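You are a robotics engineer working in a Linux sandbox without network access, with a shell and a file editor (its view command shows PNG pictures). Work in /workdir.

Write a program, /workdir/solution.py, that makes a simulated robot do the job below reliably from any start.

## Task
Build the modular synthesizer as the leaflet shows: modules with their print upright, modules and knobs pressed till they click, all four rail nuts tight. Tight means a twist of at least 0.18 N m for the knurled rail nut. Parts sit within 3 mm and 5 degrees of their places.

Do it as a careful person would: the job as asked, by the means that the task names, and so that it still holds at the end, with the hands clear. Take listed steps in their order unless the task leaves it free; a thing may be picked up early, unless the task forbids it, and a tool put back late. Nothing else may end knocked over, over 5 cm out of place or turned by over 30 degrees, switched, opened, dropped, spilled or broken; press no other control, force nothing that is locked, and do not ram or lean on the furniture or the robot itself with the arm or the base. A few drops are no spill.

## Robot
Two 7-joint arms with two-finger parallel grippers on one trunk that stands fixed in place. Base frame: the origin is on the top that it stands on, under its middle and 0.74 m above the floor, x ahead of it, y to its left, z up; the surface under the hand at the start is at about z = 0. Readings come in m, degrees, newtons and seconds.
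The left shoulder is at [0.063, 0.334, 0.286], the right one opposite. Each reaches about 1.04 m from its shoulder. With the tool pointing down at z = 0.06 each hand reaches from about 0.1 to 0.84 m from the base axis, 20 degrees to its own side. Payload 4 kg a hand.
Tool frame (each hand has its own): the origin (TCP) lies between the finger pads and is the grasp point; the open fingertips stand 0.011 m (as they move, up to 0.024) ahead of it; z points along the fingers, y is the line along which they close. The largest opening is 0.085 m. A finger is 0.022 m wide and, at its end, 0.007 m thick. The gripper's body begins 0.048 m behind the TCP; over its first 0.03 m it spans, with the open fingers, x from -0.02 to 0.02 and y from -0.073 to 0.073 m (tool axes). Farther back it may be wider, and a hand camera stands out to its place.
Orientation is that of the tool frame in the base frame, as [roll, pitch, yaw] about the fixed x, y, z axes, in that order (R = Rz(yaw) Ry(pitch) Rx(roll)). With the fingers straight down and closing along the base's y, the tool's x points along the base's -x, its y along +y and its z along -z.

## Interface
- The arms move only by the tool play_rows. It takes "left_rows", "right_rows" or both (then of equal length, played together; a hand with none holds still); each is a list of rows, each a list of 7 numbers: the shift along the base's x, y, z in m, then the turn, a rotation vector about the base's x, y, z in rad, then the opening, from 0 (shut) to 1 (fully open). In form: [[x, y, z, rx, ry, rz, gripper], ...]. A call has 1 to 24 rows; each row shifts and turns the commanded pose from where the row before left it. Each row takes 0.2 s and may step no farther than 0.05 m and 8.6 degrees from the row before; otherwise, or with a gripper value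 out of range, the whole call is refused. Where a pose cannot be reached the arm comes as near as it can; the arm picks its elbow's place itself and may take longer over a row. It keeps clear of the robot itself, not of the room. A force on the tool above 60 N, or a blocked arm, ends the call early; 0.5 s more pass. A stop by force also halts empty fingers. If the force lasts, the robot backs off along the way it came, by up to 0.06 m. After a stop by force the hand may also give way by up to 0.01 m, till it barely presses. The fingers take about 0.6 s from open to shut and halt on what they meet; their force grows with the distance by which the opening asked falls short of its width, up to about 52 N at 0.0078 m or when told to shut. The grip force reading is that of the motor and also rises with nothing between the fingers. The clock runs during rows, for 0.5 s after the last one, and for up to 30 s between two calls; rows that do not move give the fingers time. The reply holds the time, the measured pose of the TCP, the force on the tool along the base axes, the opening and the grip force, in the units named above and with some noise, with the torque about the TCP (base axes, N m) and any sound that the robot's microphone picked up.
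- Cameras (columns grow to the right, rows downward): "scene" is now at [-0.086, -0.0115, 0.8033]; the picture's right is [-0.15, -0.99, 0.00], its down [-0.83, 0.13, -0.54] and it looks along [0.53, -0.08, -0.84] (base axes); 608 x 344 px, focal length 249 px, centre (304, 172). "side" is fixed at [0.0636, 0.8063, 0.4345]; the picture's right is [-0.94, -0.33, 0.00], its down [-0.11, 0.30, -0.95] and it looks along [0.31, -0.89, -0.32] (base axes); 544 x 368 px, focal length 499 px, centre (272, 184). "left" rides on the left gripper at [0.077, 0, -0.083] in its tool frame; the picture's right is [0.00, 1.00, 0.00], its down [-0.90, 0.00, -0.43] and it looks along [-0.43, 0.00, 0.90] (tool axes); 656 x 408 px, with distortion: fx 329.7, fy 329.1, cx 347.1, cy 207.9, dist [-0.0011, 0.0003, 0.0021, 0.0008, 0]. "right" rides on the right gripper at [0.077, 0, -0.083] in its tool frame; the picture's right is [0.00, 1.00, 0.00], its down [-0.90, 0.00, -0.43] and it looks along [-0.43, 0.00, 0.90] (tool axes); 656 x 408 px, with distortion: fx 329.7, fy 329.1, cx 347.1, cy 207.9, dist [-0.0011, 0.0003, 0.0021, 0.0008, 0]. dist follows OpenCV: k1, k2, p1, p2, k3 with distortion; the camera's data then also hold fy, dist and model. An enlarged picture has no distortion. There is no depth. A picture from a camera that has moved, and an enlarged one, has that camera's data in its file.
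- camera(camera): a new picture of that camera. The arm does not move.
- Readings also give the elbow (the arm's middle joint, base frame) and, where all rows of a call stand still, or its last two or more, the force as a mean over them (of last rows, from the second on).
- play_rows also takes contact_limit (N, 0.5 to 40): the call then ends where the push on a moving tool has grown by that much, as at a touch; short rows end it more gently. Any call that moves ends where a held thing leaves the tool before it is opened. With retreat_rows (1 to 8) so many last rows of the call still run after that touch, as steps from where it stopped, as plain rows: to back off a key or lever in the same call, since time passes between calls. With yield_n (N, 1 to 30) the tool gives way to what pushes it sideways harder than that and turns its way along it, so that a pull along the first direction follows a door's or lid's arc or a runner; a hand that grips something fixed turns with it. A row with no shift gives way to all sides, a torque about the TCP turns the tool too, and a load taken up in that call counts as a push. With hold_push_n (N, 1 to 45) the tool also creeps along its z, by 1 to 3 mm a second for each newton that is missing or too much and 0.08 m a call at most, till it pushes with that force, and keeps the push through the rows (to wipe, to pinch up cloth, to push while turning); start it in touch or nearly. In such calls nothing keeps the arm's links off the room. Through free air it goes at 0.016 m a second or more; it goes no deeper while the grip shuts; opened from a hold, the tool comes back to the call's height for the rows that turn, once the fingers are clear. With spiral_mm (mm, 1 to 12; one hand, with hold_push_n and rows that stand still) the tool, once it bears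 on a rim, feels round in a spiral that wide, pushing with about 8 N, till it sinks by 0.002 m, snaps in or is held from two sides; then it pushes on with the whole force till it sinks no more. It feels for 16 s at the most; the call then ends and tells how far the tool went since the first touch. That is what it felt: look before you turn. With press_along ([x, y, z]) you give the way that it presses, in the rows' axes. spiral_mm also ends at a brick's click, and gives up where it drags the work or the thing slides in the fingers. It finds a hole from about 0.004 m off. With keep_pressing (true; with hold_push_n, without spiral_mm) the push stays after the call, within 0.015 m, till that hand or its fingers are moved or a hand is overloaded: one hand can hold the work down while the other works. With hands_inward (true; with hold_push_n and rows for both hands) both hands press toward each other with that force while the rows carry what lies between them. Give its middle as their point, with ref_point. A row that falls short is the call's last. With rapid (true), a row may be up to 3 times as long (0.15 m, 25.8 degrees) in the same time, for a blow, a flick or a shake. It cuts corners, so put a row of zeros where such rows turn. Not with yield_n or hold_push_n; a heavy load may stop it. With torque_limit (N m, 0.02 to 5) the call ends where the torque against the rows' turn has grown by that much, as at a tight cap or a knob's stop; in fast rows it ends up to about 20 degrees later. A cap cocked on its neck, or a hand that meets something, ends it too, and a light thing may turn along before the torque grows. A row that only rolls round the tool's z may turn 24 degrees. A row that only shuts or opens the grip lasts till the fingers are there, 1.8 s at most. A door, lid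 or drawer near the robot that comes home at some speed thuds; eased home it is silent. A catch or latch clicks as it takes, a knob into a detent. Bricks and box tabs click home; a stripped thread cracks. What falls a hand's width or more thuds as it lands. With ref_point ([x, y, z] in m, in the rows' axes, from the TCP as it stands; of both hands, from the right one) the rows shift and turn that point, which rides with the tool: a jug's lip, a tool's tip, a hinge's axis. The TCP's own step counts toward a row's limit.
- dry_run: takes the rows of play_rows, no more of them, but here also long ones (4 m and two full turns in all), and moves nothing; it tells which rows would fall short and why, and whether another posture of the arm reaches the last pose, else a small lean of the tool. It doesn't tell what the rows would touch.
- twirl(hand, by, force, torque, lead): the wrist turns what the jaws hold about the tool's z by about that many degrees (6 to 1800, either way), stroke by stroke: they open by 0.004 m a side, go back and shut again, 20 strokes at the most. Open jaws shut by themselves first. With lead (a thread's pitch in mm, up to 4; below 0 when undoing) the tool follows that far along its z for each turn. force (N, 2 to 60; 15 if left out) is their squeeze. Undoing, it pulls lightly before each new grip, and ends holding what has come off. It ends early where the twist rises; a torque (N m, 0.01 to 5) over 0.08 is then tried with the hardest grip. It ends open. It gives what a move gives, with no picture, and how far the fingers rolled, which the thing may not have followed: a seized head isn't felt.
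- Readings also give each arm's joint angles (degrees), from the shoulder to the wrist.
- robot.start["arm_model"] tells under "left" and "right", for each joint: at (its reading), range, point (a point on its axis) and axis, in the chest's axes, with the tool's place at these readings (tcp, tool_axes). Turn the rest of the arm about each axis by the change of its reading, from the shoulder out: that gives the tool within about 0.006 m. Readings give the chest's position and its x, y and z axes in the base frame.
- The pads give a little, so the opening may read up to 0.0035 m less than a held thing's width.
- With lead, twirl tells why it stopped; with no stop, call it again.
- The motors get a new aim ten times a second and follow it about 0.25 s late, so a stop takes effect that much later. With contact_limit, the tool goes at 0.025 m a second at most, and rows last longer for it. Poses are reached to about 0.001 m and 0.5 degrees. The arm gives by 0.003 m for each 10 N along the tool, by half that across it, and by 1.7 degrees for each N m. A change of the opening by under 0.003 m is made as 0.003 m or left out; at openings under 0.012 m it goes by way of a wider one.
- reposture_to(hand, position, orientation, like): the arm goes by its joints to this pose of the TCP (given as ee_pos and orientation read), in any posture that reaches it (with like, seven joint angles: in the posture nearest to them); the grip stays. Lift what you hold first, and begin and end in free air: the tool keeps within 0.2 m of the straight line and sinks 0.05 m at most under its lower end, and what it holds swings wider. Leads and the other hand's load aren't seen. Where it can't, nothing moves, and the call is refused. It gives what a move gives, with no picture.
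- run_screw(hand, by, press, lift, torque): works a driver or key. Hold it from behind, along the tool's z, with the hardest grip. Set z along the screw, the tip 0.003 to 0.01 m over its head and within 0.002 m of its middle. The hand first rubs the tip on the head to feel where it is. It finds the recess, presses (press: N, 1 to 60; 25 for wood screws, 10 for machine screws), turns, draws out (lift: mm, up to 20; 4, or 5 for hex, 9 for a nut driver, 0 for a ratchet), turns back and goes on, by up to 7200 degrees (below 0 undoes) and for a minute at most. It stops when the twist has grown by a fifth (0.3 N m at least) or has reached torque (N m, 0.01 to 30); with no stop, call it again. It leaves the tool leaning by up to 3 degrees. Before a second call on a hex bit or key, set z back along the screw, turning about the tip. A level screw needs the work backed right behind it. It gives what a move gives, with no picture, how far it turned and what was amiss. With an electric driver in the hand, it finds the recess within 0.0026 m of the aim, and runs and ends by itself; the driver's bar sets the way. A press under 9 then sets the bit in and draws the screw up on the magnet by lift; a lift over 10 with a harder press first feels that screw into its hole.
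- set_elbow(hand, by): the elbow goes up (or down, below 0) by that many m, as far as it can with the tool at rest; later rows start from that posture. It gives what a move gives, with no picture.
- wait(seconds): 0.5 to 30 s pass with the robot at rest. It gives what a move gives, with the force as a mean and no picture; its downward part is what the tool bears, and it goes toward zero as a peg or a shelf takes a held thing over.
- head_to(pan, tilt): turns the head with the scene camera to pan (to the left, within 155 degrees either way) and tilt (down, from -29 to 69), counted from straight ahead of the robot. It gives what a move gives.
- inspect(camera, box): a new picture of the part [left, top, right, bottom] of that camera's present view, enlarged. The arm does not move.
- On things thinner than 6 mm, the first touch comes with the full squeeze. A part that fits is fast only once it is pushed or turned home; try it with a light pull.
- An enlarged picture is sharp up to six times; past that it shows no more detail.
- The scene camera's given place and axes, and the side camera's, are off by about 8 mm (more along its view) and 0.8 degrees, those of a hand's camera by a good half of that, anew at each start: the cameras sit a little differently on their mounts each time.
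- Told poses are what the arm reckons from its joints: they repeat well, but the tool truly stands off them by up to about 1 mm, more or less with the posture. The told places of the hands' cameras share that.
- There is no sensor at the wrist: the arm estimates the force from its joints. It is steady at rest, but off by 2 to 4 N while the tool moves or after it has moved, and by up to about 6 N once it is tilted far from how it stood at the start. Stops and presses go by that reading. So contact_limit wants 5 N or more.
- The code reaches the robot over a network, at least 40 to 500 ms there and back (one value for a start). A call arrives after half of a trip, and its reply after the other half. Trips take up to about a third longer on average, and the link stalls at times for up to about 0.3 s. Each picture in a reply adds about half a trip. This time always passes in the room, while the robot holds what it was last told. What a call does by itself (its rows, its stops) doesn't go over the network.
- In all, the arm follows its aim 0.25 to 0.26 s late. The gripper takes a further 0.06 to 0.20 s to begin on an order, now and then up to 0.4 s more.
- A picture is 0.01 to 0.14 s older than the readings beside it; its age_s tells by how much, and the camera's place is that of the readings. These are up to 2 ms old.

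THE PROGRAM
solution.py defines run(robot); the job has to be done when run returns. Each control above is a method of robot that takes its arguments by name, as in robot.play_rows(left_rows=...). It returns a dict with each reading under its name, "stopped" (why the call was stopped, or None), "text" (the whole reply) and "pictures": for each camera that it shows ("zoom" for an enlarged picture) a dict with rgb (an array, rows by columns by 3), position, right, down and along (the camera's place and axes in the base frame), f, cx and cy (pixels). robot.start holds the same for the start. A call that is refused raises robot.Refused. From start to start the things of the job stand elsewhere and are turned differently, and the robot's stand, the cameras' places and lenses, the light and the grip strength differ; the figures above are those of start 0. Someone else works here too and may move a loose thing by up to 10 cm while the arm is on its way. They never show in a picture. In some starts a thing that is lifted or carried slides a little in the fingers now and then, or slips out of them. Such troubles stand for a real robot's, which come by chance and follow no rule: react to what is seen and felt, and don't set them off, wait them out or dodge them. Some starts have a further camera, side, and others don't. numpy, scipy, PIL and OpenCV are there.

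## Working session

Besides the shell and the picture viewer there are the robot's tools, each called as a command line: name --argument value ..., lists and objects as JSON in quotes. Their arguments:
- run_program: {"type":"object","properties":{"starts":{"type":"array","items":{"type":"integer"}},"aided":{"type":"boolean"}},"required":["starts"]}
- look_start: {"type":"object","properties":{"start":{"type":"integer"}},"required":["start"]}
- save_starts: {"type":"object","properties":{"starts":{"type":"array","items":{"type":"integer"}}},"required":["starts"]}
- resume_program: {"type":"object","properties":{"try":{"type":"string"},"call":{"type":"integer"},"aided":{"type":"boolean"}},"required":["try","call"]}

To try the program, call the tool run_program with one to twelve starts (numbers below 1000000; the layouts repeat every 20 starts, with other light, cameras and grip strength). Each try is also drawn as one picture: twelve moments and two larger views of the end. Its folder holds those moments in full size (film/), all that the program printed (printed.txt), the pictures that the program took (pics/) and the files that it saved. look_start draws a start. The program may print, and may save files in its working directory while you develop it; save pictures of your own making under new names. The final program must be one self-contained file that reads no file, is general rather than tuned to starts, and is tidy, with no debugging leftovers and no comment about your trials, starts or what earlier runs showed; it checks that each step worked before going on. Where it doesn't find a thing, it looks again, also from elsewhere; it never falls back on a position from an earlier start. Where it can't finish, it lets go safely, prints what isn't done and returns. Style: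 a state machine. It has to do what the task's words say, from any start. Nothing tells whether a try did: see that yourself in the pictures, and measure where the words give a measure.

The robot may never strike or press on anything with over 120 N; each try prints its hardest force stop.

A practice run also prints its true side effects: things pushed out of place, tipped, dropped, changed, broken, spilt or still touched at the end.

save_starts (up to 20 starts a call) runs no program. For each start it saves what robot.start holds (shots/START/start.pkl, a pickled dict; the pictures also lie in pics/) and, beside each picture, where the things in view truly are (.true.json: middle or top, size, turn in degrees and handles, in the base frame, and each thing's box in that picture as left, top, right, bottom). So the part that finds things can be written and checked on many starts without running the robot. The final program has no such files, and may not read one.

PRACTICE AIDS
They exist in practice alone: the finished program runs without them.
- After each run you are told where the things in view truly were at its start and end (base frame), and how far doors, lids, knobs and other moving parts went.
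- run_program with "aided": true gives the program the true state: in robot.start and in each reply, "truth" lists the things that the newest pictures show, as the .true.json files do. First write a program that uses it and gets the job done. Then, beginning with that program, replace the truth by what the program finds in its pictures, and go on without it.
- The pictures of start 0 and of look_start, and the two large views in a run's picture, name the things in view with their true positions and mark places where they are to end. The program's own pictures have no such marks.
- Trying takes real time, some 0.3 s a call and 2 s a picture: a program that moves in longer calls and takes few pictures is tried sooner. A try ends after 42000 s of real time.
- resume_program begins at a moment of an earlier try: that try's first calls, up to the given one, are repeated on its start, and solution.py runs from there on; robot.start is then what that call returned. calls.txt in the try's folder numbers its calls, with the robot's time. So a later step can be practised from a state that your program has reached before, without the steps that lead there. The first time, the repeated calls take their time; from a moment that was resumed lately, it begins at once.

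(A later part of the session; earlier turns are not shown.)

```bash
cd /workdir && ls && wc -l src/*.py && cat w/t.py && cat w/util.py
```

```text
bak
dev.sh
mk.sh
pics
runs
shots
solution.py
src
start0
w
   142 src/a_geom.py
   276 src/b_view.py
   548 src/c_parts.py
   296 src/d_hand.py
   230 src/e_bench.py
   254 src/f_plan.py
    40 src/g_calib.py
   491 src/h_job.py
  2277 total
exec(open('w/util.py').read())
import time
for d in ('runs/016_start28','runs/016_start0','runs/016_start22','runs/016_start33'):
  V=load_views(d); J=list_jobs(d); k=0
  for l in open(d+'/log.txt'):
    m=re.match(r'\s+measure v\[(\d+)\] clamp rail',l)
    if m:
        k+=1
        if k>3 and k%6: continue
        n=int(m.group(1)); jj=[j for j in J if j[0]<n and j[1]=='FIND'][-1]
        job,st,_=load_job(d,jj[0],'FIND'); t=job.thing; t0=time.time()
        f=RAIL.measure([V[n]],t.pose,job.bench.blockers(t),job.bench.floors(t.middle))
        print(d[-7:],n,np.round(f.pose[:3,3]*1000,1),'%.2f share %.2f'%(yaw_of(f.pose),f.share),'guess',np.round(t.middle*1000),'%.1fs'%(time.time()-t0))
  out=[]
  for n,v in V.items():
    if v.tag!='check': continue
    jj=[j for j in J if j[0]<n and j[1]=='CHECK'][-1]; job,st,_=load_job(d,jj[0],'CHECK'); nx=[j for j in J if j[0]>=n][0]; j2,_,_=load_job(d,nx[0],nx[1])
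    goal=j2.case.pose@job.place.pose; part=job.place.part
    f=fit_pose([v],part.edges,goal,(0.001,0.001,0,0,0,0.2),(),(0.002,0.001,0.0006))
    out.append('%s %.2f %.1f'%(part.name[:4],f.share,1000*np.linalg.norm(f.pose[:3,3]-goal[:3,3])))
    if part is KNOB:
        o=[p for p in job.case.open_places(KNOB) if v.sees((j2.case.pose@p.pose)[:3,3])]
        out+=['(neg %.2f)'%fit_pose([v],part.edges,j2.case.pose@p.pose,(0.001,0.001,0,0,0,0.2),(),(0.002,0.001,0.0006)).share for p in o[:1]]
  print(' | '.join(out))
import pickle,sys,glob
for f in sorted(glob.glob('/workdir/src/[a-z]_*.py')): exec(compile(open(f).read(),f,'exec'))
exec(open('/workdir/w/snap.py').read())
np.set_printoptions(precision=4,suppress=True,linewidth=200)
NOM=frame(np.array([[0,-.90283,-.43],[1,0,0],[0,-.43,.90283]]),(0.0769,0,-0.083))
def told(p): return frame(Rotation.from_matrix(np.array([p['right'],p['down'],p['along']]).T).as_matrix(),p['position'])
def draw(view,edges,img=None,k=2,col=(0,255,0)):
    if img is None: img=cv2.resize((view.rgb[:,:,::-1]*255).astype(np.uint8),None,fx=k,fy=k,interpolation=cv2.INTER_CUBIC)
    P=edges.points if hasattr(edges,'points') else edges
    for u in view.project(P): cv2.circle(img,(int((u[0]+.5)*k*16-8),int((u[1]+.5)*k*16-8)),16,col,-1,cv2.LINE_AA,4)
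    return img
def grid(ims,cols,W=None,name='/workdir/w/a.png'):
    if W: ims=[cv2.resize(i,(W,int(W*i.shape[0]/i.shape[1])),interpolation=cv2.INTER_AREA) for i in ims]
    h=max(i.shape[0] for i in ims); w=max(i.shape[1] for i in ims)
    ims=[np.pad(i,((0,h-i.shape[0]),(0,w-i.shape[1]),(0,0))) for i in ims]
    while len(ims)%cols: ims.append(np.zeros_like(ims[0]))
    cv2.imwrite(name,np.vstack([np.hstack(ims[i:i+cols]) for i in range(0,len(ims),cols)]))
def fit_dims(views,model,d0,free,pose=np.eye(4),reaches=(.002,.001,.0006),blockers=()):
    """model(d,eye)->Edges with constant count per view"""
    x=np.zeros(len(free))
    def D(x):
        d=dict(d0)
        for k,v in zip(free,x): d[k]=d0[k]+v*(1e-3 if not k.startswith('a') else 1)
        return d
    for reach in reaches:
        T=[]
        for v in views:
            eye=apply(inverse(pose),v.eye); e=model(D(x),eye); keep=v.sees(apply(pose,e.points),blockers,margin=5)
            if keep.sum()>3: t=Trace(v,e[keep],pose,reach); T.append((v,eye,keep,t)+t.peaks())
        def res(x): return np.concatenate([robust((t.offset_of(v.project(apply(pose,model(D(x),eye).points[keep])))-off)[found],max(.7,.3*reach*t.scale)) for v,eye,keep,t,off,found in T]+[x*.02])
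        R=least_squares(res,x,max_nfev=30); x=R.x
    d=D(x); print({k:round(float(d[k])*(1000 if not k.startswith('a') else 1),2) for k in free},'med',round(np.median(abs(R.fun)),3),len(R.fun))
    return d
def ln(a,b,o,t,n=12): return line(a,b,o,t,np.linalg.norm(np.subtract(a,b))/(n+.5))
def rc(x0,x1,y0,y1,z,t): return ln((x0,y0,z),(x1,y0,z),-Y,t)+ln((x0,y1,z),(x1,y1,z),Y,t)+ln((x0,y0,z),(x0,y1,z),-X,t)+ln((x1,y0,z),(x1,y1,z),X,t)
def rectify(view,pose,z,x0,x1,y0,y1,res=.0002):
    xs,ys=np.meshgrid(np.arange(x0,x1,res),np.arange(y1,y0,-res))
    im=(view.colours(apply(pose,np.stack([xs,ys,0*xs+z],-1)))[:,:,::-1]*255).astype(np.uint8).copy()
    for t in np.arange(np.ceil(x0*100),x1*100): c=int((t/100-x0)/res); cv2.line(im,(c,0),(c,8),(0,255,255)); cv2.putText(im,'%d'%(t*10),(c+2,18),0,.35,(0,255,255))
    for t in np.arange(np.ceil(y0*100),y1*100): c=int((y1-t/100)/res); cv2.line(im,(0,c),(8,c),(0,255,255)); cv2.putText(im,'%d'%(t*10),(10,c+4),0,.35,(0,255,255))
    return im
def rundir(n):
    return sorted(glob.glob('/workdir/runs/%03d_*'%n))[-1]
def load_views(d):
    out={}; f=open(d+'/views.pkl','rb')
    while True:
        try: m=pickle.load(f)
        except EOFError: break
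        im=cv2.imread(d+'/v%04d.png'%m['n'])
        if im is None: continue
        v=View(dict(rgb=im[:,:,::-1],f=m['focal'][0],cx=m['centre'][0]+.5,cy=m['centre'][1]+.5),m['pose'],[b.moved(m['tool']) for b in finger_blocks(m['width'],.0015)])
        v.tool=m['tool']; v.tag=m['tag']; v.n=m['n']; v.meta=m; out[m['n']]=v
    return out
def truth(s):
    import json
    th={}
    for f in glob.glob(f'/workdir/shots/{s%20}/pics/*.true.json'):
        for t in json.load(open(f))['things']: th[(t['name'],tuple(t['centre']))]=t
    return list(th.values())
import re
def closeups(pattern='runs/012_*'):
    out=[]
    for d in sorted(glob.glob(pattern)):
        V=load_views(d); s=int(d.split('start')[1]); T=truth(s)
        for l in open(d+'/log.txt'):
            if l.startswith('closeup'):
                n=int(l.split()[1]); P=eval(l[l.index('['):])
                t=min(T,key=lambda t:np.linalg.norm(np.subtract(t['centre'],P)))
                out.append((s,V[n],t))
    return out
def bgr(v): return np.ascontiguousarray((v.rgb[:,:,::-1]*255).astype(np.uint8))
```

```bash
cd /workdir && cat src/a_geom.py src/b_view.py
```

```text
"""Builds the modular synthesizer: five modules, two clamp rails, four rail nuts, eight knobs.

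Lengths are in metres and angles in degrees. Poses are 4 x 4 matrices in the robot's base frame.
"""
import collections
import copy
import enum
import functools
import itertools
import re

import cv2
import numpy as np
from scipy import ndimage
from scipy.optimize import least_squares
from scipy.spatial.transform import Rotation

# ---------------------------------------------------------------- geometry

X, Y, Z = np.eye(3)


def unit(v):
    v = np.asarray(v, float)
    return v / np.maximum(np.linalg.norm(v, axis=-1, keepdims=True), 1e-12)


def wrap(angle, period=360.0):
    return (angle + period / 2) % period - period / 2


def heading(v):
    return float(np.degrees(np.arctan2(v[1], v[0])))


def angle_between(a, b):
    return float(np.degrees(np.arccos(np.clip(unit(a) @ unit(b), -1, 1))))


def turn(axis, angle):
    return Rotation.from_rotvec(unit(axis) * np.radians(angle)).as_matrix()


def frame(rotation=None, position=(0, 0, 0)):
    pose = np.eye(4)
    if rotation is not None:
        pose[:3, :3] = rotation
    pose[:3, 3] = position
    return pose


def flat(x, y, z=0.0, yaw=0.0):
    return frame(turn(Z, yaw), (x, y, z))


def nudge(six):
    """The small motion given by three shifts and a rotation vector (rad)."""
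    return frame(Rotation.from_rotvec(six[3:]).as_matrix(), six[:3])


def shifted(pose, shift):
    return frame(pose[:3, :3], pose[:3, 3] + shift)


def inverse(pose):
    return frame(pose[:3, :3].T, -pose[:3, :3].T @ pose[:3, 3])


def apply(pose, points):
    return np.asarray(points, float) @ pose[:3, :3].T + pose[:3, 3]


def yaw_of(pose):
    return heading(pose[:3, 0])


def tilt_of(pose):
    return angle_between(pose[:3, 2], Z)


def upright(pose):
    """The pose, tipped by the shortest way till its z points up."""
    return frame(turn(np.cross(pose[:3, 2], Z), tilt_of(pose)) @ pose[:3, :3], pose[:3, 3])


class Box:
    """A block between two corners, given in the frame `pose`."""

    def __init__(self, low, high, pose=None):
        self.low, self.high = np.minimum(low, high), np.maximum(low, high)
        self.pose = np.eye(4) if pose is None else pose

    def moved(self, pose):
        other = copy.copy(self)
        other.pose = pose @ self.pose
        return other

    def distance(self, points):
        """Distance of each point from the block, below zero inside."""
        local = apply(inverse(self.pose), points)
        out = np.maximum(self.low - local, local - self.high)
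        return np.linalg.norm(np.maximum(out, 0), axis=-1) + np.minimum(out.max(axis=-1), 0)

    def hides(self, eye, points):
        """Tells for each point whether the block lies between it and the eye."""
        back = inverse(self.pose)
        start = apply(back, eye)
        way = apply(back, points) - start
        way = np.where(np.abs(way) < 1e-9, 1e-9, way)
        a, b = (self.low - start) / way, (self.high - start) / way
        enter, leave = np.minimum(a, b).max(axis=-1), np.maximum(a, b).min(axis=-1)
        return (enter < leave) & (leave > 0) & (enter < 1 - 0.0012 / np.linalg.norm(way, axis=-1))

    def surface(self, spacing):
        """Points spread over the faces of the block."""
        ticks = [np.linspace(a, b, int(np.ceil((b - a) / spacing)) + 1) for a, b in zip(self.low, self.high)]
        grid = np.stack(np.meshgrid(*ticks), axis=-1).reshape(-1, 3)
        outer = np.any(np.isclose(grid, self.low) | np.isclose(grid, self.high), axis=1)
        return apply(self.pose, grid[outer])


class Drum(Box):
    """A round block about the z axis of the frame `pose`."""

    def __init__(self, radius, bottom, top, pose=None):
        super().__init__((-radius, -radius, bottom), (radius, radius, top), pose)

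    def distance(self, points):
        local = apply(inverse(self.pose), points)
        out = np.stack([np.hypot(local[..., 0], local[..., 1]) - self.high[0],
                        np.maximum(self.low[2] - local[..., 2], local[..., 2] - self.high[2])], axis=-1)
        return np.linalg.norm(np.maximum(out, 0), axis=-1) + np.minimum(out.max(axis=-1), 0)

    def surface(self, spacing):
        angles = np.linspace(0, 2 * np.pi, 16, endpoint=False)
        heights = np.linspace(self.low[2], self.high[2], 3)
        return apply(self.pose, [(self.high[0] * np.cos(a), self.high[0] * np.sin(a), z) for a in angles for z in heights])


def centred_box(half_x, half_y, bottom, top, x=0.0, y=0.0):
    return Box((x - half_x, y - half_y, bottom), (x + half_x, y + half_y, top))


# ---------------------------------------------------------------- pictures


class View:
    """One picture with the place of its camera and the blocks that hide things from it."""

    def __init__(self, picture, pose, blockers=()):
        self.rgb = picture["rgb"].astype(np.float32) / 255
        self.height, self.width = self.rgb.shape[:2]
        self.focal = np.array([picture["f"], picture.get("fy", picture["f"])], float)
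        self.centre = np.array([picture["cx"], picture["cy"]], float) - 0.5
        self.pose = pose
        self.blockers = list(blockers)

    @property
    def eye(self):
        return self.pose[:3, 3]

    def project(self, points, pose=None):
        local = apply(inverse(self.pose if pose is None else pose), points)
        return local[..., :2] / np.maximum(local[..., 2:], 1e-3) * self.focal + self.centre

    def ray(self, pixels):
        slope = (np.asarray(pixels, float) - self.centre) / self.focal
        return unit(np.concatenate([slope, np.ones_like(slope[..., :1])], axis=-1) @ self.pose[:3, :3].T)

    def on_plane(self, pixels, z):
        ray = self.ray(pixels)
        return self.eye + ray * (z - self.eye[2]) / np.minimum(ray[..., 2:], -1e-3)

    def scale(self, point):
        """Pixels for each metre at that point."""
        return self.focal[0] / max((np.asarray(point) - self.eye) @ self.pose[:3, 2], 1e-3)

    def sees(self, points, blockers=(), margin=2):
        pixels = self.project(points)
        seen = np.all((pixels > margin) & (pixels < np.array([self.width, self.height]) - 1 - margin), axis=-1)
        for box in itertools.chain(self.blockers, blockers):
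            seen &= ~box.hides(self.eye, points)
        return seen

    def sample(self, pixels, image=None):
        image = self.rgb if image is None else image
        pixels = np.asarray(pixels, np.float32)
        rows = pixels.reshape(-1, pixels.shape[-2], 2)
        values = cv2.remap(image, rows, None, cv2.INTER_LINEAR, borderMode=cv2.BORDER_REPLICATE)
        return values.reshape(pixels.shape[:-1] + image.shape[2:])

    def colours(self, points):
        return self.sample(self.project(points))


def sharp_edges(view, pixels, reach, bins):
    """For each of some directions across an edge, how clear an edge lies within reach of these pixels."""
    light = np.log(cv2.GaussianBlur(view.rgb, (0, 0), 1.2) + 0.1)
    right, down = (cv2.Sobel(light, -1, dx, 1 - dx, scale=1 / 8) for dx in (1, 0))
    maps = []
    for angle in np.arange(bins) * np.pi / bins:
        cos, sin = np.float32(np.cos(angle)), np.float32(np.sin(angle))
        strength = np.maximum(np.abs(cos * right + sin * down) - 2 * np.abs(cos * down - sin * right), 0).max(axis=2)
        maps.append(view.sample(pixels, cv2.dilate(strength / (strength + 0.025), np.ones((int(2 * reach) | 1,) * 2))))
    return np.array(maps)


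BRIGHT = np.array([1.0, 1.0, 1.0]) / 3
DARK = -BRIGHT
ANY = np.zeros(3)


class Edges:
    """Points on the edges of a part, each with its direction, its way out and the tint that lies inside."""

    def __init__(self, points=(), along=(), outward=(), tint=()):
        self.points, self.along, self.outward, self.tint = (
            np.asarray(a, float).reshape(-1, 3) for a in (points, along, outward, tint))

    def __len__(self):
        return len(self.points)

    def __add__(self, other):
        return Edges(*(np.vstack([getattr(self, k), getattr(other, k)])
                       for k in ("points", "along", "outward", "tint")))

    def __getitem__(self, keep):
        return Edges(self.points[keep], self.along[keep], self.outward[keep], self.tint[keep])

    def moved(self, pose):
        rotation = pose[:3, :3].T
        return Edges(apply(pose, self.points), self.along @ rotation, self.outward @ rotation, self.tint)


def line(a, b, outward, tint, spacing=0.003):
    a, b = np.array(a, float), np.array(b, float)
    count = max(6, int(np.linalg.norm(b - a) / spacing))
    points = a + np.linspace(0.08, 0.92, count)[:, None] * (b - a)
    return Edges(points, [unit(b - a)] * count, [outward] * count, [tint] * count)


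def circle(x, y, z, radius, tint, count=16):
    angles = np.arange(count) * 2 * np.pi / count
    outward = np.stack([np.cos(angles), np.sin(angles), 0 * angles], axis=1)
    return Edges(np.array([x, y, z]) + radius * outward, np.cross(Z, outward), outward, [tint] * count)


def rectangle(x0, x1, y0, y1, z, tint, spacing=0.003):
    return (line((x0, y0, z), (x1, y0, z), -Y, tint, spacing) + line((x0, y1, z), (x1, y1, z), Y, tint, spacing)
            + line((x0, y0, z), (x0, y1, z), -X, tint, spacing) + line((x1, y0, z), (x1, y1, z), X, tint, spacing))


class Trace:
    """How much a picture looks like each of some edges, along short lines across them."""

    STEP = 0.5

    def __init__(self, view, edges, pose, reach):
        self.view, self.edges = view, edges
        placed = edges.moved(pose)
        self.base = view.project(placed.points)
        along = unit(view.project(placed.points + 1e-4 * placed.along) - self.base)
        normal = along[:, ::-1] * [1, -1]
        side = np.sum(normal * (view.project(placed.points + 1e-4 * placed.outward) - self.base), axis=1)
        self.normal = normal * np.where(side < 0, -1, 1)[:, None]
        self.scale = view.scale(placed.points.mean(axis=0))
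        count = int(max(reach * self.scale, 2.5) / self.STEP) + 3
        self.offsets = np.arange(-count, count + 1) * self.STEP
        across = self.base[:, None] + self.offsets[None, :, None] * self.normal[:, None]
        colours = np.mean([view.sample(across + k * along[:, None]) for k in (-1.5, -0.5, 0.5, 1.5)], axis=0)
        fall = -ndimage.gaussian_filter1d(colours, 1.6, axis=1, order=1, mode="nearest") / self.STEP
        plain = ~edges.tint.any(axis=1)
        strength = np.einsum("nkc,nc->nk", fall, edges.tint)
        strength[plain] = np.linalg.norm(fall[plain], axis=2) / np.sqrt(3)
        self.strength = np.maximum(strength, 0) / (colours.mean(axis=2) + 0.2)

    def offset_of(self, pixels):
        return np.sum((pixels - self.base) * self.normal, axis=-1)

    def support(self, offsets, step):
        """The summed likeness where the edges would lie at these offsets (one row for each guess)."""
        wide = ndimage.maximum_filter1d(self.strength, max(5, int(step * self.scale / self.STEP) | 1), axis=1)
        likeness = np.pad(wide / (wide + 0.08), ((0, 0), (1, 1)))
        index = np.clip(np.rint((offsets - self.offsets[0]) / self.STEP).astype(int) + 1, 0, len(self.offsets) + 1)
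        return likeness[np.arange(len(self.edges)), index].sum(axis=-1)

    def peaks(self):
        """The offset of the best edge on each line, and whether there is one."""
        inner = self.strength[:, 1:-1]
        is_peak = (inner >= self.strength[:, :-2]) & (inner > self.strength[:, 2:])
        nearness = 1 - 0.5 * (self.offsets[1:-1] / self.offsets[-1]) ** 2
        index = np.argmax(inner * is_peak * nearness, axis=1)
        rows = np.arange(len(index))
        before, top, after = (self.strength[rows, index + k] for k in range(3))
        found = is_peak[rows, index] & (top > 0.02)
        part = 0.5 * (before - after) / np.minimum(before - 2 * top + after, -1e-9)
        return self.offsets[index + 1] + self.STEP * np.clip(part, -1, 1), found


def traces_for(views, model, pose, reach, blockers=()):
    """Traces of the edges that each view shows of a model: a function from the eye's place to edges."""
    traces = []
    for view in views:
        edges = model(apply(inverse(pose), view.eye))
        edges = edges[view.sees(apply(pose, edges.points), blockers, margin=5)]
        if len(edges) >= 6:
            traces.append(Trace(view, edges, pose, reach))
    return traces


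def search_pose(views, model, pose, reach, swing, blockers=(), rise=0.0):
    """The shift (up to reach, and rise in height) and turn (up to swing) that lays a model best on the pictures."""
    sight = pose[:3, 3] - views[0].eye
    radius = np.linalg.norm(model(apply(inverse(pose), views[0].eye)).points[:, :2], axis=1).max()
    step = max(reach / 14, 1.5 / views[0].scale(pose[:3, 3]))
    shifts = np.arange(-int(reach / step), int(reach / step) + 1) * step
    angles = np.linspace(-swing, swing, 2 * int(np.ceil(np.radians(swing) * radius / step / 1.5)) + 1)
    guesses = np.stack(np.meshgrid(shifts, shifts, angles), axis=-1).reshape(-1, 3)

    def moved(start, guess):
        return frame(turn(Z, guess[2]) @ start[:3, :3], start[:3, 3] + [guess[0], guess[1], 0])

    best = (-1.0, pose)
    for height in np.linspace(-rise, rise, 2 * int(np.ceil(rise / 0.004)) + 1):
        start = shifted(pose, sight * height / sight[2])
        support, count = np.zeros(len(guesses)), 0
        for trace in traces_for(views, model, start, 1.3 * reach + np.radians(swing) * radius, blockers):
            slopes = [trace.offset_of(trace.view.project(apply(moved(start, small), trace.edges.points))) / small.sum()
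                      for small in np.diag([1e-4, 1e-4, 0.05])]
            support += trace.support(guesses @ np.array(slopes), step)
            count += len(trace.edges)
        support = support / max(count, 1) - 0.02 * np.hypot(*guesses.T[:2]) / reach - 0.01 * np.abs(guesses[:, 2]) / (swing + 1e-6)
        if count and support.max() > best[0]:
            best = (support.max(), moved(start, guesses[np.argmax(support)]))
    return best[1]


class Fit:
    """A fitted pose, the share of the expected edges that were found there, and how far it may be off."""

    def __init__(self, pose, share=0.0, doubt=np.inf):
        self.pose, self.share, self.doubt = pose, share, doubt


def robust(misses, width):
    return misses / (1 + (misses / width) ** 2) ** 0.45


def fit_pose(views, model, pose, slack, blockers=(), reaches=(0.002, 0.001, 0.0006)):
    """Moves a model till its edges lie on those of the pictures.

    slack: how far the pose may give along and about its own axes (three lengths, three angles).
    """
    slack = np.maximum(np.concatenate([slack[:3], np.radians(slack[3:])]), 1e-7)
    change = np.zeros(6)
    for reach in reaches:
        traces = traces_for(views, model, pose @ nudge(change * slack), reach, blockers)
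        if not traces:
            return Fit(pose)
        peaks = [trace.peaks() for trace in traces]

        def misses(change):
            placed = pose @ nudge(change * slack)
            return np.concatenate([(t.offset_of(t.view.project(apply(placed, t.edges.points))) - offsets)[found]
                                   for t, (offsets, found) in zip(traces, peaks)])

        width = max(0.7, 0.3 * reach * traces[0].scale)
        result = least_squares(lambda c: np.concatenate([robust(misses(c), width), c]), change, max_nfev=25)
        change = result.x
    close = np.abs(misses(change)) < max(1.2, 0.0003 * traces[0].scale)
    spread = np.sqrt(np.diag(np.linalg.inv(result.jac.T @ result.jac))) * slack
    return Fit(pose @ nudge(change * slack), close.sum() / sum(len(t.edges) for t in traces), spread[:2].max())


def fit_about(views, model, pose, pivot, slack, blockers=(), reaches=(0.003, 0.002, 0.001, 0.0006)):
    """As fit_pose, with the slack along and about the axes of another frame."""
    local = inverse(pivot) @ pose
    fit = fit_pose(views, lambda eye: model(apply(inverse(local), eye)).moved(local), pivot, slack, blockers, reaches)
    return Fit(fit.pose @ local, fit.share, fit.doubt)


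def paint(patches, cell):
    """A picture of coloured rectangles with the frame's origin in its middle; rows run along y."""
    half = np.ceil(np.abs(np.array([p[:4] for p in patches])).max(axis=0)[[1, 3]] / cell - 0.5).astype(int)
    fine = 4
    x, y = np.meshgrid(*[((np.arange((2 * h + 1) * fine) + 0.5) / fine - h - 0.5) * cell for h in half])
    image = np.zeros(x.shape + np.shape(patches[0][4]), np.float32) + np.float32(patches[0][4])
    for x0, x1, y0, y1, colour in patches:
        image[(x >= x0) & (x <= x1) & (y >= y0) & (y <= y1)] = colour
    return cv2.resize(image, tuple(2 * half + 1), interpolation=cv2.INTER_AREA)


def match_patches(view, image, patches, z, centre, radius, cell, yaws, count=3):
    """The best places in an image of the view for a pattern that lies level at height z: (score, x, y, yaw)."""
    pattern = paint(patches, cell)
    half = np.array(pattern.shape[1::-1]) // 2
    blur = 0.4 * cell * view.scale((*centre, z))
    image = cv2.GaussianBlur(image, (0, 0), max(blur, 0.3))
    steps = int(radius / cell)
    x, y = np.meshgrid(*[np.arange(-steps - h, steps + h + 1) * cell for h in half])
    grid = np.stack([x, y, 0 * x], axis=-1)
    inner = grid[half[1]:-half[1], half[0]:-half[0]]
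    found = []
    for yaw in yaws:
        pose = flat(*centre, z, yaw)
        scores = cv2.matchTemplate(view.sample(view.project(apply(pose, grid)), image), pattern, cv2.TM_CCOEFF_NORMED)
        peaks = (scores == ndimage.maximum_filter(scores, 7)) & (scores > 0.25)
        places = apply(pose, inner[peaks])
        keep = view.sees(places)
        found += [(float(s), p[0], p[1], yaw) for s, p in zip(scores[peaks][keep], places[keep])]
    best = []
    for guess in sorted(found, reverse=True):
        if all(np.hypot(guess[1] - b[1], guess[2] - b[2]) > 0.03 for b in best):
            best.append(guess)
        if len(best) == count:
            break
    return best
```

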